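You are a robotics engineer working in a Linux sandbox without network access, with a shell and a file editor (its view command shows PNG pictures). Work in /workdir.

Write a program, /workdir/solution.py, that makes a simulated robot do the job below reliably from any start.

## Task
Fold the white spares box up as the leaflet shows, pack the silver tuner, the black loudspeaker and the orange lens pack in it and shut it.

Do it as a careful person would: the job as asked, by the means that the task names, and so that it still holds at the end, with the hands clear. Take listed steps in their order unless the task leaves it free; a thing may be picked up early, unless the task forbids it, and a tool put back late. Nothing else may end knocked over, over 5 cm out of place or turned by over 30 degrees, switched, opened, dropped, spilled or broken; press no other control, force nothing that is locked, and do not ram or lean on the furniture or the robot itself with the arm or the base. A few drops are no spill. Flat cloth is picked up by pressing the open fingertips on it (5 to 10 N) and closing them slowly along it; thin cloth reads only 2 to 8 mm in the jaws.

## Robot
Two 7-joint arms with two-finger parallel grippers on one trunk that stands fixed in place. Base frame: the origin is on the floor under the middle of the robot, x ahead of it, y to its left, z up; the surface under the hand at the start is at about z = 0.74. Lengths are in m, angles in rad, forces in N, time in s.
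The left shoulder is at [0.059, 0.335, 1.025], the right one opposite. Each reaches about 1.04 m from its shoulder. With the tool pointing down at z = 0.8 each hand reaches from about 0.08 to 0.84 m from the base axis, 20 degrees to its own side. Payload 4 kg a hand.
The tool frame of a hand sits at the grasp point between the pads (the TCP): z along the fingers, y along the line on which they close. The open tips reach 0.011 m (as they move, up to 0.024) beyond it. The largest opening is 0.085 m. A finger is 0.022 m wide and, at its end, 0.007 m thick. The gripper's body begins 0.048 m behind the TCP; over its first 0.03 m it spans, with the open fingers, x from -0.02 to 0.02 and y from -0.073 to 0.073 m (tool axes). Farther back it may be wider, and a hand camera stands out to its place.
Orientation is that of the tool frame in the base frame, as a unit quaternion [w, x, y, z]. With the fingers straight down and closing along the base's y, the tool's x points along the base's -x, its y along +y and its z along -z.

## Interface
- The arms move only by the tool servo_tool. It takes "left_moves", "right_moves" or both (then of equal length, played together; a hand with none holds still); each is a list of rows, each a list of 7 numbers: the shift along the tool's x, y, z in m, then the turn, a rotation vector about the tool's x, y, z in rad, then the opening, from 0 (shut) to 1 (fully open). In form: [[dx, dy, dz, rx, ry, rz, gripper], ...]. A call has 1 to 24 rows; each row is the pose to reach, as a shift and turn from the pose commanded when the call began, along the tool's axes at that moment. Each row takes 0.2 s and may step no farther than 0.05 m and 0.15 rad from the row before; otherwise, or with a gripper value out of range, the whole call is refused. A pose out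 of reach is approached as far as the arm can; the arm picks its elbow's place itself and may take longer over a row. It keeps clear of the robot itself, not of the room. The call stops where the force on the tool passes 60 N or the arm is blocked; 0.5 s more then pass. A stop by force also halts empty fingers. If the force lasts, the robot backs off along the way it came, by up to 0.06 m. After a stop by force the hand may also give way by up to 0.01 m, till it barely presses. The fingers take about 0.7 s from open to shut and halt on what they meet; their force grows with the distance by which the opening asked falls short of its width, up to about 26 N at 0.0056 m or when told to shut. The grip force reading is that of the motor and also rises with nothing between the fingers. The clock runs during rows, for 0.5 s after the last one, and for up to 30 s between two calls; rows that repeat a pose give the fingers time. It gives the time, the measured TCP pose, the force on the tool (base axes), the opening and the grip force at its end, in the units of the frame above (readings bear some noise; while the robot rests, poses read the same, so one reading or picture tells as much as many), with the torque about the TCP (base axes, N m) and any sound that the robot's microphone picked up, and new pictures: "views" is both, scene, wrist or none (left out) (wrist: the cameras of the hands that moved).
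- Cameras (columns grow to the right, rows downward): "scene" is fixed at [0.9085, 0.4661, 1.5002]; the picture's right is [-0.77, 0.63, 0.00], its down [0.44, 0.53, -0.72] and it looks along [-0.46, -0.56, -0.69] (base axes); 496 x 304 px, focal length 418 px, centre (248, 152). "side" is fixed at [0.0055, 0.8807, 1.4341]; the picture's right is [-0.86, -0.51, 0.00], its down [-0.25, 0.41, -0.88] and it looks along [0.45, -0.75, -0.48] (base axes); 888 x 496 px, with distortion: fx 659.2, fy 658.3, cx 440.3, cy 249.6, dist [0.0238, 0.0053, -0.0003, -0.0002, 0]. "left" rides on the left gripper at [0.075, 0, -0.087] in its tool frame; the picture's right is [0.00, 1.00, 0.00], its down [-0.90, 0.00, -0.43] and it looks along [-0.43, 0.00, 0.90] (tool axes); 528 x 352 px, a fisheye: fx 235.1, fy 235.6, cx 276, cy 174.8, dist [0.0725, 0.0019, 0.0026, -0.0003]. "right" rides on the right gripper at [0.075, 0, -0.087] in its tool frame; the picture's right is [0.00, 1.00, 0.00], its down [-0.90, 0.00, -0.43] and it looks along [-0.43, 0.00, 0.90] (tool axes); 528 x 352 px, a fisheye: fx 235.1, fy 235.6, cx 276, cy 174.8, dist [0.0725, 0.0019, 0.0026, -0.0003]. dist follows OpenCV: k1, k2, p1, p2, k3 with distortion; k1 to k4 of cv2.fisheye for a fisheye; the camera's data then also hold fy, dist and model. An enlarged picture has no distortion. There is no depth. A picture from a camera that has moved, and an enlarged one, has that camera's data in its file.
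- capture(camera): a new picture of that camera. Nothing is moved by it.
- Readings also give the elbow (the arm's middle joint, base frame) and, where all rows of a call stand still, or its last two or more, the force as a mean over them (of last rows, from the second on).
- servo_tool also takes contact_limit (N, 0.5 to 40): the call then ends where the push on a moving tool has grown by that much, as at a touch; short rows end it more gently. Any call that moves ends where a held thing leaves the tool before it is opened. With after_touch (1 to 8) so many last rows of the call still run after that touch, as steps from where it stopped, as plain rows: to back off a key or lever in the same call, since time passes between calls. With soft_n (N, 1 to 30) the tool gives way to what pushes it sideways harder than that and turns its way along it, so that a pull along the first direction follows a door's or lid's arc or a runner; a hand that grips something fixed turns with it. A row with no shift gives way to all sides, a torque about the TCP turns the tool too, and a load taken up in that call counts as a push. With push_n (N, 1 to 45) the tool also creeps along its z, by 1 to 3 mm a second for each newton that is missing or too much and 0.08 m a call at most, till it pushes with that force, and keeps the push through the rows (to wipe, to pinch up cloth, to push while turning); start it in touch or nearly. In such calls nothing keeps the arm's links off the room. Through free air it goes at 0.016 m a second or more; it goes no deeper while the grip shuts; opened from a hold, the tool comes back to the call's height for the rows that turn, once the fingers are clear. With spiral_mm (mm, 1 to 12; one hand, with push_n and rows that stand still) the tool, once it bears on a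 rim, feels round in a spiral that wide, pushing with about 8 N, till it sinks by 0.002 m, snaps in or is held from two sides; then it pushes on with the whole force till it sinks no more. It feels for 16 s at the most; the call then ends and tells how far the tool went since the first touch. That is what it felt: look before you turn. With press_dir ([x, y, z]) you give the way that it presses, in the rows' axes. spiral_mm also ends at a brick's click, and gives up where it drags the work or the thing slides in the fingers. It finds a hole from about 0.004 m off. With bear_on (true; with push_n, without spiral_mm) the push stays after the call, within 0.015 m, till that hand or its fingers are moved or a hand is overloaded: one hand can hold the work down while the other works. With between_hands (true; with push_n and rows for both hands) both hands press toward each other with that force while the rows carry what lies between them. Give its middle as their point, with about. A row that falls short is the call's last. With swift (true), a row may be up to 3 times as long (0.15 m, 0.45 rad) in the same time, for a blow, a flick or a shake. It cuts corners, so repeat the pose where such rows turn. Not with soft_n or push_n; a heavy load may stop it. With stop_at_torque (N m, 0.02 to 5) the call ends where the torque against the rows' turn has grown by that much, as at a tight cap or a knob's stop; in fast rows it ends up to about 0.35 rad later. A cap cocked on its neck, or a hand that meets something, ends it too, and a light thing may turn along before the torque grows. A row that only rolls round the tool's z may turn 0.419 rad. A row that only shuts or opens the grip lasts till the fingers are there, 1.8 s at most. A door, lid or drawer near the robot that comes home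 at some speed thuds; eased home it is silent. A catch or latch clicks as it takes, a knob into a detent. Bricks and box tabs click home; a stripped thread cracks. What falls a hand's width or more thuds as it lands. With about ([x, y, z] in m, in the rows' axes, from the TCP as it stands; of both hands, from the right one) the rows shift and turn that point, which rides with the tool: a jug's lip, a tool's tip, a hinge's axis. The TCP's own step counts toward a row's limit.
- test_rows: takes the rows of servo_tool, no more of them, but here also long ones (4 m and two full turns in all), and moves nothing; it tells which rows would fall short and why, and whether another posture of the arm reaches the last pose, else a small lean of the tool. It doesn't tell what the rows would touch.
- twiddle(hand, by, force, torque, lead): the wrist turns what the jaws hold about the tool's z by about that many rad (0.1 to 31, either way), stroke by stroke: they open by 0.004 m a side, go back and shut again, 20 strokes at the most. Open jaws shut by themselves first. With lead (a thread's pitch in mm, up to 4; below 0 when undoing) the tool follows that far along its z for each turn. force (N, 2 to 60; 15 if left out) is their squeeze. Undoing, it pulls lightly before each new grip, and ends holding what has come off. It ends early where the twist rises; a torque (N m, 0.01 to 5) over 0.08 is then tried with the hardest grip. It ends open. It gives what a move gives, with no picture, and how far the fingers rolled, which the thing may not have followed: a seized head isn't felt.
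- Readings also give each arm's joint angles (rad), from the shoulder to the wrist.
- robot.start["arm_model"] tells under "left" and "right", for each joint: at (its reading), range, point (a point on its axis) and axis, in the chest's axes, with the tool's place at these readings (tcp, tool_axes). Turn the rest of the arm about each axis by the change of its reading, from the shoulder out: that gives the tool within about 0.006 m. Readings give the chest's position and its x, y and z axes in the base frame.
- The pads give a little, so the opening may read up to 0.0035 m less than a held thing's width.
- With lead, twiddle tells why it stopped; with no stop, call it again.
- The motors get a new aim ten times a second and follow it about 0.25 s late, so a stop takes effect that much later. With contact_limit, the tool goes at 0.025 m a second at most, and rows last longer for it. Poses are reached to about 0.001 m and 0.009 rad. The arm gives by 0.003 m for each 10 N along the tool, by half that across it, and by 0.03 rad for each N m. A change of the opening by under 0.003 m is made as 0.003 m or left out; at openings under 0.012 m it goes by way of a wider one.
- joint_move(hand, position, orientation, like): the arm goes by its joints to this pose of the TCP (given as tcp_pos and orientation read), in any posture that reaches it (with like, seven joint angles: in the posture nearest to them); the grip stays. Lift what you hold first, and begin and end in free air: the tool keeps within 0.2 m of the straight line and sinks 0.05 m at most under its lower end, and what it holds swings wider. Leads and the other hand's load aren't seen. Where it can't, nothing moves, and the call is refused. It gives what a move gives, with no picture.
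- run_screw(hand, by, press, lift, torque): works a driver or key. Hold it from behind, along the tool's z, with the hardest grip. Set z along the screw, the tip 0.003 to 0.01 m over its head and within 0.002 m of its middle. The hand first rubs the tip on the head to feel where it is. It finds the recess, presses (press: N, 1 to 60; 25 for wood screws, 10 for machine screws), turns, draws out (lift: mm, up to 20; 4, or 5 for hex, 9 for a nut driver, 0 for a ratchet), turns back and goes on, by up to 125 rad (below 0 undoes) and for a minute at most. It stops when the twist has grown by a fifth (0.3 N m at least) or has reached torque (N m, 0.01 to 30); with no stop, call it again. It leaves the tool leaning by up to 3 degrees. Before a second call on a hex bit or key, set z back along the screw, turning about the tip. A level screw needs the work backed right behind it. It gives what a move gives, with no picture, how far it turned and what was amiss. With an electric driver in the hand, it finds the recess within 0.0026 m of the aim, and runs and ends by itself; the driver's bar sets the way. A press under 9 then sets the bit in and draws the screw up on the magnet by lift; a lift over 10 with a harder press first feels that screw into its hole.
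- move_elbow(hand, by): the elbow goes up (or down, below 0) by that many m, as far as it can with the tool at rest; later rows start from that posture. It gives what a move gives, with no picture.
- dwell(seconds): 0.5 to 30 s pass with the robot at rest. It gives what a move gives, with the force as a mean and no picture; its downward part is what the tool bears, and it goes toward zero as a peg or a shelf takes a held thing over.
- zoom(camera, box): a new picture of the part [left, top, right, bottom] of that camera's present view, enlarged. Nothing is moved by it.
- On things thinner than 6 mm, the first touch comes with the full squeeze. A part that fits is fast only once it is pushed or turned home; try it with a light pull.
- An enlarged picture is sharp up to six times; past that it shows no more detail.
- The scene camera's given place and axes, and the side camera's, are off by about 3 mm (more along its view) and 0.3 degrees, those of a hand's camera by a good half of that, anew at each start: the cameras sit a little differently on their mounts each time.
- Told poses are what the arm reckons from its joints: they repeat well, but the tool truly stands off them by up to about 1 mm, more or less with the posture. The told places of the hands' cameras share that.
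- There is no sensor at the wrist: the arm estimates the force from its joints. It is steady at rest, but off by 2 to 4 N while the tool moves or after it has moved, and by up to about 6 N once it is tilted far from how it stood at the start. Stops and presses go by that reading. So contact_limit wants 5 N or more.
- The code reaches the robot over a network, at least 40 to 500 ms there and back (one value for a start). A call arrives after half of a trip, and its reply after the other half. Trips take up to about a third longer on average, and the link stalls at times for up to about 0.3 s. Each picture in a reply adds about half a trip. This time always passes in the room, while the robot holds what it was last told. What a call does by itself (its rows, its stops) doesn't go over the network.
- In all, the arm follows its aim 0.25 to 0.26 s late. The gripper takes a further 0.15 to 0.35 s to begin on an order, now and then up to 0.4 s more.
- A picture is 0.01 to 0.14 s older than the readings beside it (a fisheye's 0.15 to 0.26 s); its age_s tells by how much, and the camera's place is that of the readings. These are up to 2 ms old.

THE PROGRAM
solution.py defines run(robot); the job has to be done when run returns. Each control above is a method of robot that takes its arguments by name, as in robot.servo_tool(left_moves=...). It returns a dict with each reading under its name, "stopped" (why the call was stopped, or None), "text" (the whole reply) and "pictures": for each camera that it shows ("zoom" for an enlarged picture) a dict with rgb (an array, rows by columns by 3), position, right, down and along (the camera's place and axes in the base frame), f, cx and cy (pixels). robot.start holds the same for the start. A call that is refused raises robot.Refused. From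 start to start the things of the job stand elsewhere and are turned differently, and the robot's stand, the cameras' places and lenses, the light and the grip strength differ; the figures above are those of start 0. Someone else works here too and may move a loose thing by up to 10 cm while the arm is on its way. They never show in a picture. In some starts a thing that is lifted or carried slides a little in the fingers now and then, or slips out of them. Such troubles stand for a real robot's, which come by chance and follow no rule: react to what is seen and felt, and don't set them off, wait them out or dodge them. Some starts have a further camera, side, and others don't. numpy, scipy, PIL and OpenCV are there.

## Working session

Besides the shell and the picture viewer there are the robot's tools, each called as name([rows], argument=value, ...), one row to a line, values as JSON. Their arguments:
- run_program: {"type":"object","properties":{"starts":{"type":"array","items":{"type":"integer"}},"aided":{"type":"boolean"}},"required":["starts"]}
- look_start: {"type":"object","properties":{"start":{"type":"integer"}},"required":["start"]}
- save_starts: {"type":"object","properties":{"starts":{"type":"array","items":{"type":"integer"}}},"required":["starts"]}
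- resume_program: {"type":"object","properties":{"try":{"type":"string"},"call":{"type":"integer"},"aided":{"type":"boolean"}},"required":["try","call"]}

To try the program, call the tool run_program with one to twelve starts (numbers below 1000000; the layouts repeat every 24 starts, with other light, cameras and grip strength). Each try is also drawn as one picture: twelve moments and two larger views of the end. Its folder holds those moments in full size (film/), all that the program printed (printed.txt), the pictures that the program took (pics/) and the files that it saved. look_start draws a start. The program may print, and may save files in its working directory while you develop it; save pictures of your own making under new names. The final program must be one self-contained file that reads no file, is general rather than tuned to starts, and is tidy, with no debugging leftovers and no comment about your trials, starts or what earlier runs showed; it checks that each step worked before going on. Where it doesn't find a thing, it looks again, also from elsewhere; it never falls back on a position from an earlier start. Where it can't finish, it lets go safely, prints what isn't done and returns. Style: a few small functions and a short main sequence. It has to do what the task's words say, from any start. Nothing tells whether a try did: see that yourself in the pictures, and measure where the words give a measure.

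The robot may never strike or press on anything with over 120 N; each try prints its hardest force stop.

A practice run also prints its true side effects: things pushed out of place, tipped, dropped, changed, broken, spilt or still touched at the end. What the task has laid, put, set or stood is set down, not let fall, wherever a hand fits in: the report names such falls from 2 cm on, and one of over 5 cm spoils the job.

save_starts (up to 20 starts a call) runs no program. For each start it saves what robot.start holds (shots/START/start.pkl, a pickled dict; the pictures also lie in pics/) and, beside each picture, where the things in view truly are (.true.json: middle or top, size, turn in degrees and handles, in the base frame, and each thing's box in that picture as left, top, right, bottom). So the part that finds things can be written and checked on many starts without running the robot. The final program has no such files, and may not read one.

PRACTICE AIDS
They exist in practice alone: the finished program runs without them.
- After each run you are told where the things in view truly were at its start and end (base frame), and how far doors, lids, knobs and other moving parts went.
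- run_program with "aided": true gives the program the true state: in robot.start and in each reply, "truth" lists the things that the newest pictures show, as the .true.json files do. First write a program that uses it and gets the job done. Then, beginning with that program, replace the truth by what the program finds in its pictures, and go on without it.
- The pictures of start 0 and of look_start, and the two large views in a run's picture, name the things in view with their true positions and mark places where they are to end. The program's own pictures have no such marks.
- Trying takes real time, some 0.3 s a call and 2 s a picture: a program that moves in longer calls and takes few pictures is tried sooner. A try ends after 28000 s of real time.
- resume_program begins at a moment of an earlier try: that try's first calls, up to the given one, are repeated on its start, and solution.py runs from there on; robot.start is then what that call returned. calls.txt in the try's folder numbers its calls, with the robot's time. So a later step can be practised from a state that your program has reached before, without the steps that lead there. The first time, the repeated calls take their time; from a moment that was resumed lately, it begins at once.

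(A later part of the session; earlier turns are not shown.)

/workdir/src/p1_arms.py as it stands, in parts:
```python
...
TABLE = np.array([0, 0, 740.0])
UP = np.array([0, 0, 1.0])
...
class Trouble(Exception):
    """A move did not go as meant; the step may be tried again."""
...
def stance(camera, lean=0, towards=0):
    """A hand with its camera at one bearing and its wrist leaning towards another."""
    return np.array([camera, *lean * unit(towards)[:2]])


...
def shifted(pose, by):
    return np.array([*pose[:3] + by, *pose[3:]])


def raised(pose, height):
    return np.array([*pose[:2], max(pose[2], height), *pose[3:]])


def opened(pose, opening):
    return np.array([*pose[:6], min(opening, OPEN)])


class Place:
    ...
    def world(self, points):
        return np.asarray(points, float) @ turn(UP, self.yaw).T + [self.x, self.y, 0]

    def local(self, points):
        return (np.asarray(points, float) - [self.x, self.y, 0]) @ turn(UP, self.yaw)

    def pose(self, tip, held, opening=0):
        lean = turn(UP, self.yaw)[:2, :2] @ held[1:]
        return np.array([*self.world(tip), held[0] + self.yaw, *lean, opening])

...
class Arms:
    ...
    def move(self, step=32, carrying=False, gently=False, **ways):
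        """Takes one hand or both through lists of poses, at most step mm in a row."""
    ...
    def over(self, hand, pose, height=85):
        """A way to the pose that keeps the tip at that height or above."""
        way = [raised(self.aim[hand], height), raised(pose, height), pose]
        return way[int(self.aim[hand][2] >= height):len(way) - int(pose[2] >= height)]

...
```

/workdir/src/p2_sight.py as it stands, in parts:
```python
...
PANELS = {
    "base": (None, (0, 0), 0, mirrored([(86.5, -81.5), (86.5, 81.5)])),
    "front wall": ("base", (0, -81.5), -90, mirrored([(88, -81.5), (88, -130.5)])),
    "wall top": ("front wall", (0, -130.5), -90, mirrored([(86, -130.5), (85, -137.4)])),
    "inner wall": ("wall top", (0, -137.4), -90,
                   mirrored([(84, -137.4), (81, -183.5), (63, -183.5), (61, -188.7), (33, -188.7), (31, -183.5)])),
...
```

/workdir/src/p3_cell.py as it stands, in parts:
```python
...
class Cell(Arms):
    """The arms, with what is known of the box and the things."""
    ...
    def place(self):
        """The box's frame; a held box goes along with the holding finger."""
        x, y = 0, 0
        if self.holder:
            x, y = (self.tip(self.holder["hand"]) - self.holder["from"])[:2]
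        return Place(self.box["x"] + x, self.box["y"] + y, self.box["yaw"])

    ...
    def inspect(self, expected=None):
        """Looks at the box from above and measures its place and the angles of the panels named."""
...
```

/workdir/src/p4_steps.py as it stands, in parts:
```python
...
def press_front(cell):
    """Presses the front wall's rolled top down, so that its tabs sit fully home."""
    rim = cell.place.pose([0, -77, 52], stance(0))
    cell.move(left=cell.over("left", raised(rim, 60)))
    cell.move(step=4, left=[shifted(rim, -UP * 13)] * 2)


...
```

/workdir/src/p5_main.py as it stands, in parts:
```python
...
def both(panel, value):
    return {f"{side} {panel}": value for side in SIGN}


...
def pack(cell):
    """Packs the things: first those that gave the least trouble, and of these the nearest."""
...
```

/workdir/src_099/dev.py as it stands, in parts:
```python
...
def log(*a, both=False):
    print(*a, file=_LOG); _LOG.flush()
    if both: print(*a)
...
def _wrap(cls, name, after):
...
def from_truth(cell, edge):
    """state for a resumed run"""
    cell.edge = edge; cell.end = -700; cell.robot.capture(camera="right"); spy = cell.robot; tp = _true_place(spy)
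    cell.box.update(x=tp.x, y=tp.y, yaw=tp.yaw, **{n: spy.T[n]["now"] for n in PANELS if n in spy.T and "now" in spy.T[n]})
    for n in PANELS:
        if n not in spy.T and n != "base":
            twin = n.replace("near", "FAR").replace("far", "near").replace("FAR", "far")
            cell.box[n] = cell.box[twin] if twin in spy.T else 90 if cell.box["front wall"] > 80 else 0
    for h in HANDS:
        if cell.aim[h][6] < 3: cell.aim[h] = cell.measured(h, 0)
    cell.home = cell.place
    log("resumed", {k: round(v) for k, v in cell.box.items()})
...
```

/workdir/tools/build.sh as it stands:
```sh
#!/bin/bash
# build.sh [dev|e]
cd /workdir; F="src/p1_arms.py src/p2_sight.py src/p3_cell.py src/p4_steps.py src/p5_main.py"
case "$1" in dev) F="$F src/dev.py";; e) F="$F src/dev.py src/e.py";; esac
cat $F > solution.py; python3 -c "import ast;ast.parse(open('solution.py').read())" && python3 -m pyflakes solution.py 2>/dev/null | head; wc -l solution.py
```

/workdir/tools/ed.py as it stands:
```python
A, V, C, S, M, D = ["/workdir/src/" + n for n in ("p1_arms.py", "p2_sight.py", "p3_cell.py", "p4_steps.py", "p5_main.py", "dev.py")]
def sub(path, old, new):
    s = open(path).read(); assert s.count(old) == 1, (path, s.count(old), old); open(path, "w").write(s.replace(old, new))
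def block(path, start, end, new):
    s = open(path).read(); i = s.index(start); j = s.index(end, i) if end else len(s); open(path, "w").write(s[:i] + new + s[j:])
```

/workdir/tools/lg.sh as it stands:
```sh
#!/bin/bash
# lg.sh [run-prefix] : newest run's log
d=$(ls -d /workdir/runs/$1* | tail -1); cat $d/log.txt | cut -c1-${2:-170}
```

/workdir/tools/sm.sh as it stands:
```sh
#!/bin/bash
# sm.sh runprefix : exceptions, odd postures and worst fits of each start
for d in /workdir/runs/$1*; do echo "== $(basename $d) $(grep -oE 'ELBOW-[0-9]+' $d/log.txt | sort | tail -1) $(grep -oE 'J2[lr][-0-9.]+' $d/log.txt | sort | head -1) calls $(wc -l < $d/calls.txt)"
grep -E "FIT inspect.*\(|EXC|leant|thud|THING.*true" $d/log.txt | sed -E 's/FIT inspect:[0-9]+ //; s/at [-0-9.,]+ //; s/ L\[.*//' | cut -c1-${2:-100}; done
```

run_program(starts=[28,31,32,33,35,37], aided=true)

```text
start 28: the program ran to its end; ended at 591 s after 252 calls; force stops 0; side effects: none; picture: runs/100_start28/film.png
truly, at the start (base frame, m): white spares box middle [0.526, -0.114, 0.741], turned 152.0 degrees; silver tuner middle [0.684, 0.224, 0.748], turned -95.0 degrees; white spares box inside top [0.525, -0.116, 0.743], turned 152.0 degrees; black loudspeaker middle [0.485, 0.15, 0.749], turned -88.0 degrees; orange lens pack middle [0.567, 0.155, 0.75], turned -45.0 degrees; white spares box back wall middle [0.475, -0.208, 0.741], turned to -0.0 degrees (shut 90.0, open 0.0); white spares box left side middle [0.624, -0.167, 0.741], turned to 0.0 degrees (shut 90.0, open 0.0); white spares box left back ear middle [0.573, -0.26, 0.741], turned to 0.0 degrees (shut 90.0, open 0.0); white spares box right side middle [0.428, -0.062, 0.741], turned to 0.0 degrees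 (shut 90.0, open 0.0); white spares box front wall middle [0.576, -0.021, 0.741], turned to -0.0 degrees (shut 90.0, open 0.0); white spares box right back ear middle [0.378, -0.155, 0.741], turned to 0.0 degrees (shut 90.0, open 0.0); white spares box wall top middle [0.59, 0.004, 0.741], turned to -0.0 degrees (shut 90.0, open 0.0); white spares box left front ear middle [0.675, -0.072, 0.741], turned to -0.0 degrees (shut 90.0, open 0.0); black panel frame middle [0.466, 0.415, 0.744], turned -90.0 degrees; white spares box lid middle [0.428, -0.297, 0.741], turned to 0.0 degrees (shut 90.0, open 0.0); white spares box right front ear middle [0.479, 0.033, 0.741], turned to -0.0 degrees (shut 90.0, open 0.0)
truly, at the end (base frame, m): white spares box middle [0.501, -0.008, 0.741], turned -180.0 degrees; silver tuner middle [0.532, 0.011, 0.751], turned -179.0 degrees; white spares box inside top [0.501, -0.009, 0.743], turned -180.0 degrees; black loudspeaker middle [0.502, -0.047, 0.752], turned 0.0 degrees; orange lens pack middle [0.465, 0.011, 0.753], turned 1.0 degrees; white spares box right back ear middle [0.442, -0.086, 0.766], turned to 89.4 degrees (shut 90.0, open 0.0); white spares box back wall middle [0.501, -0.09, 0.766], turned to 87.6 degrees (shut 90.0, open 0.0); white spares box wall top middle [0.501, 0.071, 0.791], turned to 90.1 degrees (shut 90.0, open 0.0); black panel frame middle [0.466, 0.415, 0.744], turned -90.0 degrees; white spares box lid middle [0.501, -0.015, 0.788], turned to 94.4 degrees (shut 90.0, open 0.0); white spares box left back ear middle [0.56, -0.086, 0.766], turned to 89.4 degrees (shut 90.0, open 0.0); white spares box front wall middle [0.501, 0.074, 0.766], turned to 89.4 degrees (shut 90.0, open 0.0); white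 spares box inner wall middle [0.501, 0.067, 0.766], turned to 89.1 degrees (shut 90.0, open 0.0); white spares box left front ear middle [0.558, 0.071, 0.766], turned to 89.6 degrees (shut 90.0, open 0.0); white spares box lid flap middle [0.501, 0.062, 0.765], turned to 85.4 degrees (shut 90.0, open 0.0); white spares box right front ear middle [0.443, 0.071, 0.766], turned to 89.6 degrees (shut 90.0, open 0.0)
truly, parts that move: white spares box back wall turns from 90 (shut) to 0 (open) degrees: -0 at the start, -2.2 to 90.5 on the way, 87.6 at the end; white spares box left side turns from 90 (shut) to 0 (open) degrees: 0 at the start, 0 to 161.4 on the way, 89.9 at the end; white spares box left back ear turns from 90 (shut) to 0 (open) degrees: 0 at the start, -78.9 to 170.5 on the way, 89.4 at the end; white spares box right side turns from 90 (shut) to 0 (open) degrees: 0 at the start, 0 to 161 on the way, 89.9 at the end; white spares box front wall turns from 90 (shut) to 0 (open) degrees: -0 at the start, -0 to 91 on the way, 89.4 at the end; white spares box right back ear turns from 90 (shut) to 0 (open) degrees: 0 at the start, -78.4 to 166.3 on the way, 89.4 at the end; white spares box wall top turns from 90 (shut) to 0 (open) degrees: -0 at the start, -0 to 96.4 on the way, 90.1 at the end; white spares box left front ear turns from 90 (shut) to 0 (open) degrees: -0 at the start, -78.8 to 172 on the way, 89.6 at the end
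The box is folded, packed and shut.

start 31: the program ran to its end; ended at 749 s after 312 calls; force stops 0; side effects: none; picture: runs/100_start31/film.png
truly, at the start (base frame, m): white spares box middle [0.503, -0.184, 0.741], turned 142.0 degrees; silver tuner middle [0.468, 0.061, 0.748], turned 77.0 degrees; white spares box inside top [0.502, -0.186, 0.743], turned 142.0 degrees; black loudspeaker middle [0.565, 0.12, 0.749], turned -92.0 degrees; orange lens pack middle [0.676, 0.073, 0.75], turned 115.0 degrees; black panel frame middle [0.466, 0.315, 0.744], turned -90.0 degrees; small diffuser middle [0.646, 0.305, 0.761], turned -90.0 degrees; white spares box back wall middle [0.438, -0.268, 0.741], turned to -0.0 degrees (shut 90.0, open 0.0); white spares box left back ear middle [0.525, -0.336, 0.741], turned to 0.0 degrees (shut 90.0, open 0.0); white spares box lid middle [0.375, -0.347, 0.741], turned to -0.0 degrees (shut 90.0, open 0.0); white spares box left lid wing middle [0.453, -0.412, 0.741], turned to 0.0 degrees (shut 90.0, open 0.0); white spares box left side middle [0.591, -0.253, 0.741], turned to -0.0 degrees (shut 90.0, open 0.0); white spares box right back ear middle [0.351, -0.199, 0.741], turned to 0.0 degrees (shut 90.0, open 0.0); white spares box right front ear middle [0.482, -0.031, 0.741], turned to -0.0 degrees (shut 90.0, open 0.0); white spares box right lid wing middle [0.294, -0.288, 0.741], turned to 0.0 degrees (shut 90.0, open 0.0); white spares box right side middle [0.416, -0.116, 0.741], turned to 0.0 degrees (shut 90.0, open 0.0)
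truly, at the end (base frame, m): white spares box middle [0.507, -0.075, 0.741], turned 180.0 degrees; silver tuner middle [0.546, -0.057, 0.751], turned 0.0 degrees; white spares box inside top [0.507, -0.077, 0.743], turned 180.0 degrees; black loudspeaker middle [0.505, -0.117, 0.752], turned -1.0 degrees; orange lens pack middle [0.47, -0.057, 0.753], turned 179.0 degrees; black panel frame middle [0.466, 0.315, 0.744], turned -90.0 degrees; white spares box right back ear middle [0.447, -0.153, 0.766], turned to 89.5 degrees (shut 90.0, open 0.0); white spares box back wall middle [0.507, -0.158, 0.766], turned to 88.1 degrees (shut 90.0, open 0.0); white spares box wall top middle [0.508, 0.003, 0.791], turned to 79.5 degrees (shut 90.0, open 0.0); small diffuser middle [0.646, 0.305, 0.761], turned -90.0 degrees; white spares box lid middle [0.507, -0.082, 0.789], turned to 93.3 degrees (shut 90.0, open 0.0); white spares box left back ear middle [0.566, -0.154, 0.766], turned to 89.5 degrees (shut 90.0, open 0.0); white spares box front wall middle [0.508, 0.007, 0.766], turned to 89.5 degrees (shut 90.0, open 0.0); white spares box inner wall middle [0.508, 0.0, 0.768], turned to 99.5 degrees (shut 90.0, open 0.0); white spares box right lid wing middle [0.427, -0.079, 0.77], turned to 97.3 degrees (shut 90.0, open 0.0); white spares box lid flap middle [0.507, -0.005, 0.767], turned to 86.6 degrees (shut 90.0, open 0.0)
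truly, parts that move: white spares box back wall turns from 90 (shut) to 0 (open) degrees: -0 at the start, -1.7 to 90.5 on the way, 88.1 at the end; white spares box left back ear turns from 90 (shut) to 0 (open) degrees: 0 at the start, -78.6 to 169.4 on the way, 89.5 at the end; white spares box lid turns from 90 (shut) to 0 (open) degrees: -0 at the start, -1.1 to 93.3 on the way, 93.3 at the end; white spares box left lid wing turns from 90 (shut) to 0 (open) degrees: 0 at the start, 0 to 169.8 on the way, 100.7 at the end; white spares box left side turns from 90 (shut) to 0 (open) degrees: -0 at the start, -0 to 161.1 on the way, 89.2 at the end; white spares box right back ear turns from 90 (shut) to 0 (open) degrees: 0 at the start, -74.5 to 168.9 on the way, 89.5 at the end; white spares box right front ear turns from 90 (shut) to 0 (open) degrees: -0 at the start, -74.5 to 167.9 on the way, 89.6 at the end; white spares box right lid wing turns from 90 (shut) to 0 (open) degrees: 0 at the start, 0 to 166.6 on the way, 97.3 at the end
carry: stopped in row 6 (left hand): the held thing left the tool; the commanded pose is now the measured one
The box is folded, packed and shut.

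start 32: the program ran to its end; ended at 600 s after 268 calls; force stops 0; side effects: none; picture: runs/100_start32/film.png
truly, at the start (base frame, m): white spares box middle [0.497, -0.181, 0.741], turned -153.0 degrees; silver tuner middle [0.499, 0.118, 0.748], turned 96.0 degrees; white spares box inside top [0.498, -0.182, 0.743], turned -153.0 degrees; black loudspeaker middle [0.404, 0.141, 0.749], turned -113.0 degrees; orange lens pack middle [0.692, 0.031, 0.75], turned 92.0 degrees; white spares box back wall middle [0.546, -0.276, 0.741], turned to -0.0 degrees (shut 90.0, open 0.0); white spares box left side middle [0.596, -0.13, 0.741], turned to 0.0 degrees (shut 90.0, open 0.0); white spares box front wall middle [0.449, -0.086, 0.741], turned to -0.0 degrees (shut 90.0, open 0.0); white spares box right side middle [0.398, -0.232, 0.741], turned to 0.0 degrees (shut 90.0, open 0.0); white spares box left back ear middle [0.644, -0.224, 0.741], turned to 0.0 degrees (shut 90.0, open 0.0); white spares box wall top middle [0.436, -0.061, 0.741], turned to -0.0 degrees (shut 90.0, open 0.0); white spares box right back ear middle [0.447, -0.326, 0.741], turned to 0.0 degrees (shut 90.0, open 0.0); white spares box left front ear middle [0.547, -0.035, 0.741], turned to -0.0 degrees (shut 90.0, open 0.0); white spares box right front ear middle [0.35, -0.136, 0.741], turned to -0.0 degrees (shut 90.0, open 0.0); white spares box inner wall middle [0.424, -0.037, 0.741], turned to 0.0 degrees (shut 90.0, open 0.0); white spares box lid middle [0.592, -0.365, 0.741], turned to 0.0 degrees (shut 90.0, open 0.0)
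truly, at the end (base frame, m): white spares box middle [0.504, -0.052, 0.741], turned 180.0 degrees; silver tuner middle [0.535, -0.033, 0.751], turned 180.0 degrees; white spares box inside top [0.504, -0.054, 0.743], turned 180.0 degrees; black loudspeaker middle [0.509, -0.091, 0.752], turned -180.0 degrees; orange lens pack middle [0.472, -0.033, 0.753], turned -180.0 degrees; white spares box right back ear middle [0.445, -0.13, 0.766], turned to 89.6 degrees (shut 90.0, open 0.0); white spares box back wall middle [0.504, -0.135, 0.766], turned to 87.7 degrees (shut 90.0, open 0.0); black panel frame middle [0.466, 0.365, 0.744], turned -90.0 degrees; white spares box lid middle [0.504, -0.059, 0.788], turned to 94.4 degrees (shut 90.0, open 0.0); white spares box wall top middle [0.504, 0.027, 0.791], turned to 85.3 degrees (shut 90.0, open 0.0); white spares box left back ear middle [0.563, -0.13, 0.766], turned to 89.6 degrees (shut 90.0, open 0.0); white spares box front wall middle [0.504, 0.03, 0.766], turned to 89.4 degrees (shut 90.0, open 0.0); small diffuser middle [0.646, 0.355, 0.761], turned -90.0 degrees; white spares box inner wall middle [0.504, 0.023, 0.767], turned to 93.8 degrees (shut 90.0, open 0.0); white spares box right side middle [0.417, -0.052, 0.766], turned to 89.6 degrees (shut 90.0, open 0.0); white spares box left front ear middle [0.561, 0.026, 0.766], turned to 89.6 degrees (shut 90.0, open 0.0)
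truly, parts that move: white spares box back wall turns from 90 (shut) to 0 (open) degrees: -0 at the start, -2.1 to 90.5 on the way, 87.7 at the end; white spares box left side turns from 90 (shut) to 0 (open) degrees: 0 at the start, 0 to 161.2 on the way, 89.6 at the end; white spares box front wall turns from 90 (shut) to 0 (open) degrees: -0 at the start, -0 to 91.2 on the way, 89.4 at the end; white spares box right side turns from 90 (shut) to 0 (open) degrees: 0 at the start, 0 to 160.7 on the way, 89.6 at the end; white spares box left back ear turns from 90 (shut) to 0 (open) degrees: 0 at the start, -78.8 to 167.4 on the way, 89.6 at the end; white spares box wall top turns from 90 (shut) to 0 (open) degrees: -0 at the start, -0 to 91.8 on the way, 85.3 at the end; white spares box right back ear turns from 90 (shut) to 0 (open) degrees: 0 at the start, -77.5 to 168.2 on the way, 89.6 at the end; white spares box left front ear turns from 90 (shut) to 0 (open) degrees: -0 at the start, -78.8 to 170.3 on the way, 89.6 at the end
The box is folded, packed and shut.

start 33: the program ran to its end; ended at 637 s after 275 calls; force stops 1, the hardest at 60 N; side effects: none; picture: runs/100_start33/film.png
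truly, at the start (base frame, m): white spares box middle [0.583, -0.058, 0.741], turned -162.0 degrees; silver tuner middle [0.574, 0.238, 0.748], turned 80.0 degrees; white spares box inside top [0.583, -0.06, 0.743], turned -162.0 degrees; black loudspeaker middle [0.787, 0.238, 0.749], turned 5.0 degrees; orange lens pack middle [0.71, 0.128, 0.75], turned -36.0 degrees; black panel frame middle [0.516, 0.415, 0.744], turned -90.0 degrees; white spares box inner wall middle [0.531, 0.095, 0.741], turned to 0.0 degrees (shut 90.0, open 0.0); white spares box right side middle [0.477, -0.093, 0.741], turned to 0.0 degrees (shut 90.0, open 0.0); white spares box right back ear middle [0.511, -0.193, 0.741], turned to 0.0 degrees (shut 90.0, open 0.0); white spares box wall top middle [0.54, 0.069, 0.741], turned to -0.0 degrees (shut 90.0, open 0.0); white spares box front wall middle [0.549, 0.043, 0.741], turned to -0.0 degrees (shut 90.0, open 0.0); white spares box right front ear middle [0.443, 0.009, 0.741], turned to -0.0 degrees (shut 90.0, open 0.0); small diffuser middle [0.696, 0.405, 0.761], turned -90.0 degrees; white spares box back wall middle [0.616, -0.159, 0.741], turned to -0.0 degrees (shut 90.0, open 0.0); white spares box right lid wing middle [0.553, -0.29, 0.741], turned to 0.0 degrees (shut 90.0, open 0.0); white spares box left front ear middle [0.654, 0.079, 0.741], turned to -0.0 degrees (shut 90.0, open 0.0)
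truly, at the end (base frame, m): white spares box middle [0.549, -0.007, 0.741], turned -179.0 degrees; silver tuner middle [0.59, 0.013, 0.751], turned 1.0 degrees; white spares box inside top [0.549, -0.009, 0.743], turned -179.0 degrees; black loudspeaker middle [0.55, -0.046, 0.752], turned 1.0 degrees; orange lens pack middle [0.512, 0.011, 0.753], turned 1.0 degrees; white spares box right back ear middle [0.491, -0.086, 0.766], turned to 89.4 degrees (shut 90.0, open 0.0); white spares box wall top middle [0.548, 0.072, 0.79], turned to 91.1 degrees (shut 90.0, open 0.0); black panel frame middle [0.516, 0.415, 0.744], turned -90.0 degrees; white spares box back wall middle [0.55, -0.09, 0.766], turned to 87.6 degrees (shut 90.0, open 0.0); white spares box front wall middle [0.548, 0.075, 0.766], turned to 89.4 degrees (shut 90.0, open 0.0); white spares box inner wall middle [0.548, 0.068, 0.766], turned to 88.1 degrees (shut 90.0, open 0.0); white spares box left front ear middle [0.605, 0.072, 0.766], turned to 89.6 degrees (shut 90.0, open 0.0); white spares box lid flap middle [0.548, 0.063, 0.765], turned to 85.2 degrees (shut 90.0, open 0.0); white spares box right front ear middle [0.491, 0.071, 0.766], turned to 89.6 degrees (shut 90.0, open 0.0); white spares box right lid wing middle [0.47, -0.012, 0.769], turned to 97.4 degrees (shut 90.0, open 0.0); white spares box lid middle [0.549, -0.014, 0.788], turned to 94.5 degrees (shut 90.0, open 0.0)
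truly, parts that move: white spares box inner wall turns from 90 (shut) to 0 (open) degrees: 0 at the start, 0 to 107.9 on the way, 88.1 at the end; white spares box right side turns from 90 (shut) to 0 (open) degrees: 0 at the start, 0 to 160.2 on the way, 89.9 at the end; white spares box right back ear turns from 90 (shut) to 0 (open) degrees: 0 at the start, -76.1 to 170.3 on the way, 89.4 at the end; white spares box wall top turns from 90 (shut) to 0 (open) degrees: -0 at the start, -0 to 97.5 on the way, 91.1 at the end; white spares box front wall turns from 90 (shut) to 0 (open) degrees: -0 at the start, -0 to 91.2 on the way, 89.4 at the end; white spares box right front ear turns from 90 (shut) to 0 (open) degrees: -0 at the start, -76.2 to 168.3 on the way, 89.6 at the end; white spares box back wall turns from 90 (shut) to 0 (open) degrees: -0 at the start, -2.1 to 90.5 on the way, 87.6 at the end; white spares box right lid wing turns from 90 (shut) to 0 (open) degrees: 0 at the start, 0 to 167.2 on the way, 97.4 at the end
raise_sides: stopped in row 2 (left hand): the force on the tool passed its limit at 60 N (the readings are from after the stop); the commanded pose is now the measured one
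The box is folded, packed and shut.

start 35: the program ran to its end; ended at 602 s after 277 calls; force stops 0; side effects: none; picture: runs/100_start35/film.png
truly, at the start (base frame, m): white spares box middle [0.597, -0.199, 0.741], turned 153.0 degrees; silver tuner middle [0.461, 0.089, 0.748], turned 172.0 degrees; white spares box inside top [0.596, -0.2, 0.743], turned 153.0 degrees; black loudspeaker middle [0.533, 0.168, 0.749], turned -44.0 degrees; orange lens pack middle [0.799, 0.075, 0.75], turned 159.0 degrees; black panel frame middle [0.516, 0.365, 0.744], turned -90.0 degrees; white spares box right side middle [0.498, -0.148, 0.741], turned to 0.0 degrees (shut 90.0, open 0.0); white spares box right back ear middle [0.449, -0.242, 0.741], turned to 0.0 degrees (shut 90.0, open 0.0); small diffuser middle [0.696, 0.355, 0.761], turned -90.0 degrees; plate rest middle [0.696, 0.355, 0.75], turned -90.0 degrees; white spares box right front ear middle [0.547, -0.053, 0.741], turned to -0.0 degrees (shut 90.0, open 0.0); white spares box back wall middle [0.548, -0.293, 0.741], turned to -0.0 degrees (shut 90.0, open 0.0); white spares box right lid wing middle [0.41, -0.34, 0.741], turned to 0.0 degrees (shut 90.0, open 0.0); white spares box front wall middle [0.645, -0.105, 0.741], turned to -0.0 degrees (shut 90.0, open 0.0); white spares box lid middle [0.501, -0.383, 0.741], turned to 0.0 degrees (shut 90.0, open 0.0); white spares box wall top middle [0.658, -0.08, 0.741], turned to -0.0 degrees (shut 90.0, open 0.0)
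truly, at the end (base frame, m): white spares box middle [0.56, -0.051, 0.741], turned -180.0 degrees; silver tuner middle [0.593, -0.031, 0.751], turned -180.0 degrees; white spares box inside top [0.56, -0.053, 0.743], turned -180.0 degrees; black loudspeaker middle [0.559, -0.089, 0.752], turned 1.0 degrees; orange lens pack middle [0.523, -0.033, 0.753], turned -179.0 degrees; white spares box right back ear middle [0.501, -0.13, 0.766], turned to 89.6 degrees (shut 90.0, open 0.0); white spares box wall top middle [0.559, 0.027, 0.791], turned to 84.7 degrees (shut 90.0, open 0.0); black panel frame middle [0.516, 0.365, 0.744], turned -90.0 degrees; white spares box back wall middle [0.56, -0.134, 0.766], turned to 87.7 degrees (shut 90.0, open 0.0); white spares box front wall middle [0.559, 0.03, 0.766], turned to 89.4 degrees (shut 90.0, open 0.0); white spares box inner wall middle [0.559, 0.023, 0.767], turned to 94.4 degrees (shut 90.0, open 0.0); small diffuser middle [0.696, 0.355, 0.761], turned -90.0 degrees; white spares box right lid wing middle [0.48, -0.056, 0.769], turned to 98.2 degrees (shut 90.0, open 0.0); white spares box left front ear middle [0.616, 0.027, 0.766], turned to 89.6 degrees (shut 90.0, open 0.0); white spares box lid flap middle [0.559, 0.019, 0.764], turned to 85.2 degrees (shut 90.0, open 0.0); white spares box right front ear middle [0.502, 0.027, 0.766], turned to 89.6 degrees (shut 90.0, open 0.0)
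truly, parts that move: white spares box right side turns from 90 (shut) to 0 (open) degrees: 0 at the start, 0 to 160.7 on the way, 89.6 at the end; white spares box right back ear turns from 90 (shut) to 0 (open) degrees: 0 at the start, -77.6 to 166.8 on the way, 89.6 at the end; white spares box right front ear turns from 90 (shut) to 0 (open) degrees: -0 at the start, -77.7 to 167.5 on the way, 89.6 at the end; white spares box back wall turns from 90 (shut) to 0 (open) degrees: -0 at the start, -2.5 to 90.5 on the way, 87.7 at the end; white spares box right lid wing turns from 90 (shut) to 0 (open) degrees: 0 at the start, 0 to 169.3 on the way, 98.2 at the end; white spares box front wall turns from 90 (shut) to 0 (open) degrees: -0 at the start, -0.1 to 91.9 on the way, 89.4 at the end; white spares box lid turns from 90 (shut) to 0 (open) degrees: 0 at the start, -1.3 to 94.6 on the way, 94.6 at the end; white spares box wall top turns from 90 (shut) to 0 (open) degrees: -0 at the start, -0 to 91.5 on the way, 84.7 at the end
The box is folded, packed and shut.

start 37: the program ran to its end; ended at 520 s after 258 calls; force stops 0; side effects: none; picture: runs/100_start37/film.png
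truly, at the start (base frame, m): white spares box middle [0.569, -0.141, 0.741], turned 162.0 degrees; silver tuner middle [0.455, 0.192, 0.748], turned 178.0 degrees; white spares box inside top [0.568, -0.143, 0.743], turned 162.0 degrees; black loudspeaker middle [0.587, 0.14, 0.749], turned -103.0 degrees; orange lens pack middle [0.704, 0.177, 0.75], turned -61.0 degrees; white spares box right side middle [0.463, -0.107, 0.741], turned to 0.0 degrees (shut 90.0, open 0.0); white spares box right back ear middle [0.431, -0.208, 0.741], turned to 0.0 degrees (shut 90.0, open 0.0); black panel frame middle [0.466, 0.415, 0.744], turned -90.0 degrees; white spares box right front ear middle [0.496, -0.005, 0.741], turned to -0.0 degrees (shut 90.0, open 0.0); white spares box back wall middle [0.537, -0.242, 0.741], turned to -0.0 degrees (shut 90.0, open 0.0); small diffuser middle [0.646, 0.405, 0.761], turned -90.0 degrees; white spares box inner wall middle [0.618, 0.013, 0.741], turned to 0.0 degrees (shut 90.0, open 0.0); white spares box right lid wing middle [0.409, -0.311, 0.741], turned to 0.0 degrees (shut 90.0, open 0.0); white spares box wall top middle [0.609, -0.013, 0.741], turned to -0.0 degrees (shut 90.0, open 0.0); white spares box front wall middle [0.601, -0.04, 0.741], turned to -0.0 degrees (shut 90.0, open 0.0); white spares box lid middle [0.506, -0.339, 0.741], turned to 0.0 degrees (shut 90.0, open 0.0)
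truly, at the end (base frame, m): white spares box middle [0.505, -0.009, 0.741], turned -180.0 degrees; silver tuner middle [0.535, 0.012, 0.751], turned -180.0 degrees; white spares box inside top [0.505, -0.01, 0.743], turned -180.0 degrees; black loudspeaker middle [0.505, -0.046, 0.752], turned -180.0 degrees; orange lens pack middle [0.469, 0.012, 0.753], turned 0.0 degrees; white spares box right back ear middle [0.446, -0.087, 0.766], turned to 89.6 degrees (shut 90.0, open 0.0); white spares box back wall middle [0.506, -0.091, 0.766], turned to 87.9 degrees (shut 90.0, open 0.0); white spares box wall top middle [0.505, 0.07, 0.791], turned to 85.1 degrees (shut 90.0, open 0.0); black panel frame middle [0.466, 0.415, 0.744], turned -90.0 degrees; white spares box lid middle [0.505, -0.015, 0.788], turned to 93.8 degrees (shut 90.0, open 0.0); white spares box left back ear middle [0.565, -0.087, 0.766], turned to 89.6 degrees (shut 90.0, open 0.0); white spares box front wall middle [0.505, 0.073, 0.766], turned to 89.4 degrees (shut 90.0, open 0.0); white spares box inner wall middle [0.505, 0.066, 0.767], turned to 94.0 degrees (shut 90.0, open 0.0); white spares box right lid wing middle [0.426, -0.013, 0.77], turned to 99.2 degrees (shut 90.0, open 0.0); white spares box left front ear middle [0.563, 0.07, 0.766], turned to 89.6 degrees (shut 90.0, open 0.0); white spares box lid flap middle [0.505, 0.062, 0.766], turned to 86.0 degrees (shut 90.0, open 0.0)
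truly, parts that move: white spares box right side turns from 90 (shut) to 0 (open) degrees: 0 at the start, 0 to 160.9 on the way, 89.3 at the end; white spares box right back ear turns from 90 (shut) to 0 (open) degrees: 0 at the start, -78.2 to 168.2 on the way, 89.6 at the end; white spares box right front ear turns from 90 (shut) to 0 (open) degrees: -0 at the start, -78.3 to 165.4 on the way, 89.6 at the end; white spares box back wall turns from 90 (shut) to 0 (open) degrees: -0 at the start, -2.1 to 90.5 on the way, 87.9 at the end; white spares box inner wall turns from 90 (shut) to 0 (open) degrees: 0 at the start, 0 to 123.2 on the way, 94 at the end; white spares box right lid wing turns from 90 (shut) to 0 (open) degrees: 0 at the start, 0 to 168.8 on the way, 99.2 at the end; white spares box wall top turns from 90 (shut) to 0 (open) degrees: -0 at the start, -0 to 91.6 on the way, 85.1 at the end; white spares box front wall turns from 90 (shut) to 0 (open) degrees: -0 at the start, -0 to 92 on the way, 89.4 at the end
The box is folded, packed and shut.
```

```bash
cd /workdir; sh tools/sm.sh 100 | grep -vE "^\[[0-9]+\] q0\.[6-9]" ; for s in 31 28 35; do echo == $s; awk '/click/{f=1} f' runs/100_start$s/log.txt | grep -E "WT=|click|press_front|heard" | grep -v FIT | sed -E 's/ R\[[^ ]* / /' | cut -c1-150; done
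```

```text
== 100_start28 ELBOW-637  calls 252
== 100_start31 ELBOW-666  calls 312
[216] 497s take_to:955 EXC stopped in row 6 (left hand): the held thing left the tool; :
== 100_start32 ELBOW-636  calls 268
[195] THING orange lens pack guess 698,36 true [0.692, 0.031, 0.75]
[195] THING orange lens pack guess 498,120 true [0.692, 0.031, 0.75]
== 100_start33 ELBOW-606  calls 275
[35] 71s crack:757 EXC stopped in row 2 (left hand): the force on the tool passed i:
== 100_start35 ELBOW-660  calls 277
== 100_start37 ELBOW-642  calls 258
== 31
   > heard: click, click
[135] 306s roll_front:849: L[-17,-79,9]F[-4,0,-8]w12g11 box[1,3,2]y-1t0 FS=89 WT=82 IW=98 
[136] 308s roll_front:853: L[-16,-76,15]F[0,0,0]w85 box[1,3,3]y-1t1 BW=-2 WT=90 IW=90 
[145] 328s slide_tray:691: L[-3,-176,26]F[0,0,0]w35 box[-4,-99,1]y-0t0 WT=87 IW=92 
[152] 343s raise_back:881: L[-2,-92,22]F[-3,1,5]w10g22 box[1,-24,59]y-1t45 WT=86 IW=95 
[157] 360s raise_back:888: L[-1,-77,22]F[0,0,0]w30 box[0,1,1]y-1t0 BW=26 WT=84 
[161] 369s press_front:894: L[-1,-75,61]F[0,-1,0]w0 box[0,0,1]y-1t0 
[162] 371s press_front:895: L[-1,-74,52]F[4,-4,20]w0 box[0,0,1]y-1t0 
[230] 538s slide_tray:691: L[5,-44,26]F[0,-3,-1]w36 box[6,34,1]y0t0 WT=81 
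[287] 688s slide_tray:691: L[-1,-138,25]F[1,1,0]w36 box[-1,-61,1]y0t0 WT=79 
[291] 696s press_front:894: L[0,-76,61]F[0,0,1]w0 box[0,2,1]y0t0 
[292] 698s press_front:895: L[0,-76,54]F[5,-5,25]w0 box[0,2,1]y0t0 WT=81 
== 28
   > heard: click, click
[109] 246s roll_front:849: L[-17,-81,10]F[0,-1,1]w12g9 box[-2,-1,1]y1t0 WT=80 IW=101 
[110] 247s roll_front:849: L[-17,-81,9]F[-1,-1,-1]w12g9 box[-2,-1,1]y1t0 WT=85 IW=96 
[111] 249s roll_front:849: L[-17,-82,9]F[-1,-1,-2]w12g10 box[-2,-1,2]y-0t0 WT=89 IW=91 
[112] 252s roll_front:853: L[-17,-78,12]F[1,-1,-2]w85 box[-2,-2,8]y-0t4 BW=-2 WT=95 IW=85 
[121] 272s slide_tray:691: L[12,-188,25]F[-1,1,0]w36 box[11,-109,1]y3t0 WT=93 
[133] 302s raise_back:888: L[-1,-79,20]F[-1,-1,0]w30 box[1,0,1]y0t0 BW=27 NBE=87 WT=90 
[137] 310s press_front:894: L[-1,-77,60]F[-1,-1,0]w0 box[0,0,1]y0t0 
[138] 312s press_front:895: L[-2,-76,51]F[5,-3,22]w0 box[0,0,1]y0t0 
[229] 536s press_front:894: L[0,-77,60]F[0,-1,0]w0 box[1,2,1]y0t0 
[230] 538s press_front:895: L[-1,-76,51]F[4,-3,22]w0 box[1,2,1]y0t0 
== 35
   > heard: click, click
[121] 246s roll_front:849: L[-15,-81,8]F[-4,2,-1]w12g12 box[-1,-1,2]y-1t1 WT=82 IW=98 
[122] 248s roll_front:853: L[-14,-77,11]F[-1,1,-1]w85 box[-3,-2,7]y-1t4 BW=-2 WT=92 IW=89 
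[129] 263s slide_tray:687: L[1,-79,23]F[0,1,1]w10g23 box[0,0,2]y-0t0 WT=90 IW=91 
[131] 267s slide_tray:691: L[2,-169,24]F[-1,1,0]w36 box[0,-90,1]y0t0 WT=88 
[143] 295s raise_back:888: L[1,-78,19]F[0,1,1]w30 box[1,0,1]y0t0 NBE=86 BW=27 WT=85 
[147] 304s press_front:894: L[1,-77,59]F[1,1,-1]w0 box[1,1,1]y-0t0 
[148] 306s press_front:895: L[1,-76,51]F[6,-2,21]w0 box[1,1,1]y-0t0 
[254] 550s press_front:894: L[0,-76,59]F[1,1,0]w0 box[1,4,1]y-0t0 
[255] 553s press_front:895: L[1,-76,51]F[5,-3,21]w0 box[1,4,1]y-0t0 
```

```bash
cd /workdir; sed -n 286,293p runs/100_start31/calls.txt; python3 - <<'E'
import sys; sys.path.insert(0,'tools')
from ed import *
sub(D,'''    for n in PANELS:
        if n not in spy.T and n != "base":''','''    for n in PANELS:
        if n == "back wall" and n not in spy.T: cell.box[n] = 24
        elif n not in spy.T and n != "base":''')
E
cat > src/e.py <<'E'
def run(robot):
    cell = Cell(robot); from_truth(cell, 350)
    for y, depths in ((-77, (13, 18, 23, 28)), (-71, (13, 20, 27))):
        rim = cell.place.pose([0, y, 52], stance(0))
        cell.move(left=cell.over("left", raised(rim, 60)))
        for d in depths:
            cell.move(step=4, left=[shifted(rim, -UP * d)] * 2); cell.robot.capture(camera="right"); log(cell.robot.T["wall top"]["now"], cell.robot.T["inner wall"]["now"])
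        cell.move(left=[raised(rim, 70)]); cell.robot.capture(camera="right"); log("free", cell.robot.T["wall top"]["now"], cell.robot.T["inner wall"]["now"])
E
sh tools/build.sh e
```

```text
286 686.6 s servo_tool
287 688.1 s servo_tool
288 689.7 s servo_tool
289 692.1 s servo_tool
290 692.6 s capture
291 695.5 s servo_tool
292 697.9 s servo_tool
293 699.3 s servo_tool
1283 solution.py
```

resume_program(try="100_start31", call=290, aided=true)

```text
start 31: the program ran to its end; ended at 719 s after 21 calls; force stops 0; side effects: none; picture: runs/101_start31/film.png
truly, at the start (base frame, m): white spares box middle [0.503, -0.184, 0.741], turned 142.0 degrees; silver tuner middle [0.468, 0.061, 0.748], turned 77.0 degrees; white spares box inside top [0.502, -0.186, 0.743], turned 142.0 degrees; black loudspeaker middle [0.565, 0.12, 0.749], turned -92.0 degrees; orange lens pack middle [0.676, 0.073, 0.75], turned 115.0 degrees; black panel frame middle [0.466, 0.315, 0.744], turned -90.0 degrees; small diffuser middle [0.646, 0.305, 0.761], turned -90.0 degrees; white spares box back wall middle [0.438, -0.268, 0.741], turned to -0.0 degrees (shut 90.0, open 0.0); white spares box left back ear middle [0.525, -0.336, 0.741], turned to 0.0 degrees (shut 90.0, open 0.0); white spares box lid middle [0.375, -0.347, 0.741], turned to -0.0 degrees (shut 90.0, open 0.0); white spares box left lid wing middle [0.453, -0.412, 0.741], turned to 0.0 degrees (shut 90.0, open 0.0); white spares box left side middle [0.591, -0.253, 0.741], turned to -0.0 degrees (shut 90.0, open 0.0); white spares box right back ear middle [0.351, -0.199, 0.741], turned to 0.0 degrees (shut 90.0, open 0.0); white spares box right front ear middle [0.482, -0.031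, 0.741], turned to -0.0 degrees (shut 90.0, open 0.0); white spares box right lid wing middle [0.294, -0.288, 0.741], turned to 0.0 degrees (shut 90.0, open 0.0); white spares box right side middle [0.416, -0.116, 0.741], turned to 0.0 degrees (shut 90.0, open 0.0)
truly, at the end (base frame, m): white spares box middle [0.509, -0.079, 0.741], turned 180.0 degrees; silver tuner middle [0.547, -0.061, 0.751], turned 0.0 degrees; white spares box inside top [0.509, -0.081, 0.743], turned 180.0 degrees; black loudspeaker middle [0.507, -0.121, 0.752], turned -1.0 degrees; orange lens pack middle [0.471, -0.06, 0.753], turned 179.0 degrees; white spares box wall top middle [0.509, -0.001, 0.79], turned to 92.5 degrees (shut 90.0, open 0.0); white spares box inner wall middle [0.509, -0.005, 0.766], turned to 86.6 degrees (shut 90.0, open 0.0); white spares box front wall middle [0.509, 0.003, 0.766], turned to 89.4 degrees (shut 90.0, open 0.0); white spares box right front ear middle [0.452, 0.0, 0.766], turned to 89.6 degrees (shut 90.0, open 0.0); white spares box left front ear middle [0.567, -0.001, 0.766], turned to 89.6 degrees (shut 90.0, open 0.0); white spares box right side middle [0.422, -0.079, 0.766], turned to 89.7 degrees (shut 90.0, open 0.0); white spares box left side middle [0.595, -0.08, 0.766], turned to 89.7 degrees (shut 90.0, open 0.0); white spares box right back ear middle [0.449, -0.158, 0.766], turned to 87.8 degrees (shut 90.0, open 0.0); white spares box left back ear middle [0.567, -0.159, 0.766], turned to 87.8 degrees (shut 90.0, open 0.0); white spares box right lid wing middle [0.428, -0.271, 0.81], turned to 97.3 degrees (shut 90.0, open 0.0); white spares box back wall middle [0.508, -0.183, 0.752], turned to 24.1 degrees (shut 90.0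, open 0.0)
truly, parts that move: white spares box back wall turns from 90 (shut) to 0 (open) degrees: -0 at the start, -1.7 to 78.4 on the way, 24.1 at the end; white spares box left back ear turns from 90 (shut) to 0 (open) degrees: 0 at the start, -78.6 to 169.4 on the way, 87.8 at the end; white spares box lid turns from 90 (shut) to 0 (open) degrees: -0 at the start, -1.1 to 1.1 on the way, -1.1 at the end; white spares box left lid wing turns from 90 (shut) to 0 (open) degrees: 0 at the start, 0 to 169.8 on the way, 100.8 at the end; white spares box left side turns from 90 (shut) to 0 (open) degrees: -0 at the start, -0 to 161.1 on the way, 89.7 at the end; white spares box right back ear turns from 90 (shut) to 0 (open) degrees: 0 at the start, -74.5 to 168.9 on the way, 87.8 at the end; white spares box right front ear turns from 90 (shut) to 0 (open) degrees: -0 at the start, -74.5 to 167.9 on the way, 89.6 at the end; white spares box right lid wing turns from 90 (shut) to 0 (open) degrees: 0 at the start, 0 to 166.6 on the way, 97.3 at the end
```

```bash
cd /workdir; sh tools/lg.sh 101
```

```text
resumed {'base': 0, 'front wall': 0, 'wall top': 79, 'inner wall': 0, 'back wall': 24, 'lid': -1, 'flap': 56, 'near side': 89, 'near front ear': 0, 'near back ear': 88, '
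[2] 696s run:1280: L[-1,-78,59]F[1,0,0]w0 R[49,92,200]F[0,-1,1]w0 box[0,0,1]y0t0 NW=97 NBE=88 BW=24 NS=89 FBE=88 WT=79 IW=100 FW=90 FFE=90 NFE=90 FS=89 
[3] 699s run:1282: L[-1,-77,54]F[4,-5,24]w0 R[49,92,200]F[0,-1,1]w0 box[0,0,1]y0t0 WT=83 IW=98 
82.8 97.6
[5] 701s run:1282: L[-1,-76,53]F[6,-7,33]w0 R[49,92,200]F[0,-1,1]w0 box[0,0,1]y0t0 WT=88 IW=92 
88.2 92.2
[7] 703s run:1282: L[-1,-76,53]F[7,-8,41]w0 R[50,92,200]F[0,-1,1]w0 box[0,0,1]y0t0 
89.5 90.9
[9] 705s run:1282: L[-2,-76,53]F[9,-9,49]w0 R[50,92,200]F[0,-1,1]w0 box[0,0,1]y0t0 WT=90 IW=90 
90.6 89.8
[11] 707s run:1283: L[-1,-78,69]F[1,0,-2]w0 R[49,92,200]F[0,-1,1]w0 box[0,0,1]y0t0 
free 89.7 89.5
[13] 710s run:1280: L[-1,-71,59]F[1,0,0]w0 R[49,92,200]F[0,-1,1]w0 box[0,0,1]y0t0 
[14] 712s run:1282: L[-1,-71,53]F[6,-4,24]w0 R[49,92,200]F[0,-1,1]w0 box[0,0,1]y0t0 
90.9 89.5
[16] 714s run:1282: L[-1,-71,52]F[8,-6,35]w0 R[50,92,200]F[0,-1,1]w0 box[-1,0,1]y0t0 WT=92 IW=88 
93.3 87.1
[18] 717s run:1282: L[-1,-71,52]F[11,-9,47]w0 R[50,92,200]F[0,-1,1]w0 box[-1,0,1]y0t0 WT=94 
94.0 86.5
[20] 719s run:1283: L[-1,-72,70]F[1,0,-1]w0 R[49,92,200]F[0,-1,1]w0 box[-1,0,1]y0t0 
free 92.5 86.6
```

```bash
cd /workdir; sed -i 's/left=\[shifted(rim, -UP \* 13)\] \* 2/left=[shifted(rim, -UP * 22)] * 3/' src/p4_steps.py; grep -n "UP \* 22" src/p4_steps.py; grep -nE "^\[(2[5-9]|3[0-9]|4[0-9]|5[0-5])\]" runs/100_start33/log.txt | cut -c1-190; sed -n 755,758p runs/100_start33/solution.py; grep -l "passed its limit" runs/09*/log.txt runs/10*/log.txt
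```

```text
238:    cell.move(step=4, left=[shifted(rim, -UP * 22)] * 3)
21:[25] 56s inspect:535: L[0,-269,150]F[1,0,2]w0 R[98,70,201]F[0,-3,-1]w0 box[-6,0,2]y1t0 
22:[26] FIT inspect:539 q0.78 at 562.2,-133.8,181.5 err 0.6,1.0,0.3 
23:[27] 59s hold:781: L[-2,-13,81]F[-1,0,1]w0 R[105,69,200]F[0,-2,0]w0 box[0,1,2]y-0t0 
24:[28] FIT confirm:550 q0.78 at 561.8,-133.8,181.5 err 0.1,1.1,0.3 
25:[29] 62s press:636: L[0,-14,4]F[4,-2,20]w0 R[106,68,201]F[1,-2,0]w0 box[0,1,1]y-0t0 
26:[30] 63s press:640: L[0,-14,4]F[-2,1,34]w0 R[106,68,201]F[1,-2,0]w0 box[0,1,1]y-0t0 
27:[31] 66s fold:727: L[0,-14,4]F[-2,1,35]w0 R[162,10,6]F[0,-2,0]w0 box[0,1,1]y-0t0 
28:[32] 67s crack:745: L[0,-14,4]F[-2,1,35]w0 R[153,9,0]F[0,-1,1]w0 box[0,1,1]y-0t0 
29:[33] 69s crack:748: L[0,-14,4]F[-3,1,34]w0 R[147,10,0]F[16,-2,7]w0 box[1,1,1]y-0t0 
30:[34] 70s crack:748: L[0,-14,4]F[-3,1,33]w0 R[147,10,0]F[18,-2,7]w0 box[0,1,1]y-0t0 
32:[35] 71s crack:757 EXC stopped in row 2 (left hand): the force on the tool passed i: L[0,-14,6]F[2,-1,4]w0 R[146,10,0]F[0,-1,0]w0 box[-2,0,1]y0t0 
33:[36] 73s let_go:654: L[-1,-14,87]F[1,-1,1]w0 R[146,10,90]F[0,-2,0]w0 box[-2,0,1]y0t0 
34:[37] 75s inspect:535: L[-1,-270,149]F[0,0,2]w0 R[99,71,200]F[1,-1,-2]w0 box[-2,0,1]y0t0 
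35:[38] FIT inspect:539 q0.79 at 566.3,-132.9,182.5 err 0.7,1.4,0.1 NS 12(0) FS 0 NFE -3(0) FFE -2(0) NBE 28(0) FBE -4(0) 
36:[39] 80s hold:781: L[0,-14,76]F[0,0,1]w0 R[103,70,200]F[1,-2,-1]w0 box[0,1,1]y-0t0 
37:[40] FIT confirm:550 q0.80 at 566.8,-132.9,182.5 err 1.2,1.5,0.1 
38:[41] 82s press:636: L[0,-16,4]F[4,-4,25]w1 R[103,69,200]F[1,-2,-1]w0 box[0,3,1]y-0t0 
39:[42] 84s press:640: L[0,-16,3]F[-1,1,29]w2 R[103,69,200]F[1,-2,-2]w0 box[0,3,1]y-0t0 
40:[43] 86s fold:727: L[0,-16,3]F[0,1,30]w2 R[163,10,5]F[0,-1,-1]w0 box[0,3,1]y-0t0 
41:[44] 88s crack:745: L[0,-16,3]F[0,1,30]w2 R[153,11,-1]F[1,0,-2]w0 box[0,3,1]y-0t0 
42:[45] 89s crack:748: L[0,-16,3]F[-1,1,29]w2 R[147,10,-1]F[17,0,5]w0 box[0,3,1]y-0t0 
43:[46] 91s crack:757: L[0,-16,3]F[-5,1,27]w2g4 R[133,13,31]F[16,1,6]w0 box[-2,3,1]y2t0 NS=37 
44:[47] 93s crack:759: L[0,-16,3]F[-5,1,28]w2g3 R[155,10,8]F[0,0,1]w0 box[-2,3,1]y2t0 NS=13 
45:[48] 97s fold:730: L[0,-16,3]F[-5,1,28]w2g4 R[63,3,26]F[11,3,19]w0 box[-2,3,1]y2t0 NS=144 NBE=-17 NFE=-17 
46:[49] 98s seek:228: L[0,-16,3]F[-6,1,28]w2g4 R[58,3,16]F[7,0,18]w0 box[-2,3,1]y2t0 NS=160 NBE=-70 NFE=-70 
47:[50] 99s seek:228: L[0,-16,3]F[-5,1,28]w2g4 R[58,3,16]F[3,-1,15]w0 box[-2,3,1]y2t0 NBE=-76 NFE=-76 
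48:[51] 100s seek:228: L[0,-16,3]F[-5,1,28]w2g3 R[58,3,16]F[0,-3,13]w0 box[-2,3,1]y2t0 
49:[52] 102s fold:736: L[0,-16,3]F[-5,1,28]w2g3 R[107,4,72]F[2,0,-1]w0 box[-3,3,1]y2t0 NS=89 NBE=-40 NFE=-40 
50:[53] 106s fold:727: L[0,-16,3]F[-4,1,28]w2g4 R[-161,10,5]F[1,0,-1]w0 box[-3,3,1]y2t0 
51:[54] 108s crack:745: L[0,-16,3]F[-4,1,29]w2g4 R[-153,9,-1]F[-1,-1,-1]w0 box[-3,3,1]y2t0 
52:[55] 109s crack:748: L[0,-16,3]F[1,-2,32]w2g4 R[-148,13,2]F[-11,0,-1]w0 box[-2,3,1]y0t0 FS=4 
            pose = shifted(pose, -out * np.clip(0.8 * lacking, 0, 8) - UP * max(0, height + 0.3))
        radius = length - cell.give("right") @ out
        cell.move(step=12, right=[at(offset + radius * cos(angle), radius * sin(angle)) for angle in (15, 35, 55)])
        lifted = np.linalg.norm(cell.give("right")) > 2.5
runs/090_start23/log.txt
runs/092_start10/log.txt
runs/092_start6/log.txt
runs/095_start10/log.txt
runs/095_start6/log.txt
runs/100_start33/log.txt
```

```bash
cd /workdir; grep -nE "FIT inspect.*F 5|search:" runs/100_start28/log.txt | head -4 | cut -c1-150; cat > src/e.py <<'E'
DROPS = [(0, -45), None, (0, -80), None, (15, -105), None]
_take_to = take_to
def take_to(cell, goal):
    inbox = cell.place.local(goal[:3])[1] > -100
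    d = DROPS.pop(0) if DROPS and inbox else None
    if d is None: return _take_to(cell, goal)
    at = np.array([*cell.place.world([*d, 70]), *goal[3:]])
    cell.move(left=[raised(cell.aim["left"], 70), at]); cell.move(left=[opened(at, 60)] * 3); cell.move(left=[opened(at, 6)] * 2)
    raise Trouble("test drop")
def _after_new(c, tag, s, earlier, name):
    t = c.robot.T.get(name); log("NEWCOMER", name, s and np.round(c.place.local([s["x"], s["y"], 0])), s and s["yaw"], "true", np.round(c.place.local(np.array(t["centre"]) * 1000 - TABLE)), t["yaw"], t.get("tilt"))
_wrap(Cell, "newcomer", _after_new)
def run(robot):
    cell = Cell(robot); from_truth(cell, 350); cell.box.update({"front wall": 90, "wall top": 88, "inner wall": 90, **both("side", 89), **both("front ear", 90)})
    cell.inspect(); pack(cell)
E
sh tools/build.sh e
```

```text
2:[6] 16s search:611: L[100,-198,260]F[0,0,-1]w0 R[48,130,260]F[-1,1,-1]w85 box[-1,2,1]y2t0 
177:[182] 416s search:611: L[-36,-125,260]F[-1,-1,-2]w0 R[0,330,201]F[-1,1,1]w0 box[0,2,1]y0t0 
194:[199] 461s search:611: L[-35,-125,260]F[0,-2,-2]w0 R[-1,330,201]F[-1,1,-1]w0 box[1,2,1]y0t0 
210:[215] 503s search:611: L[-35,-125,260]F[0,-1,0]w0 R[0,330,201]F[0,0,0]w0 box[1,2,1]y0t0 
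1290 solution.py
```

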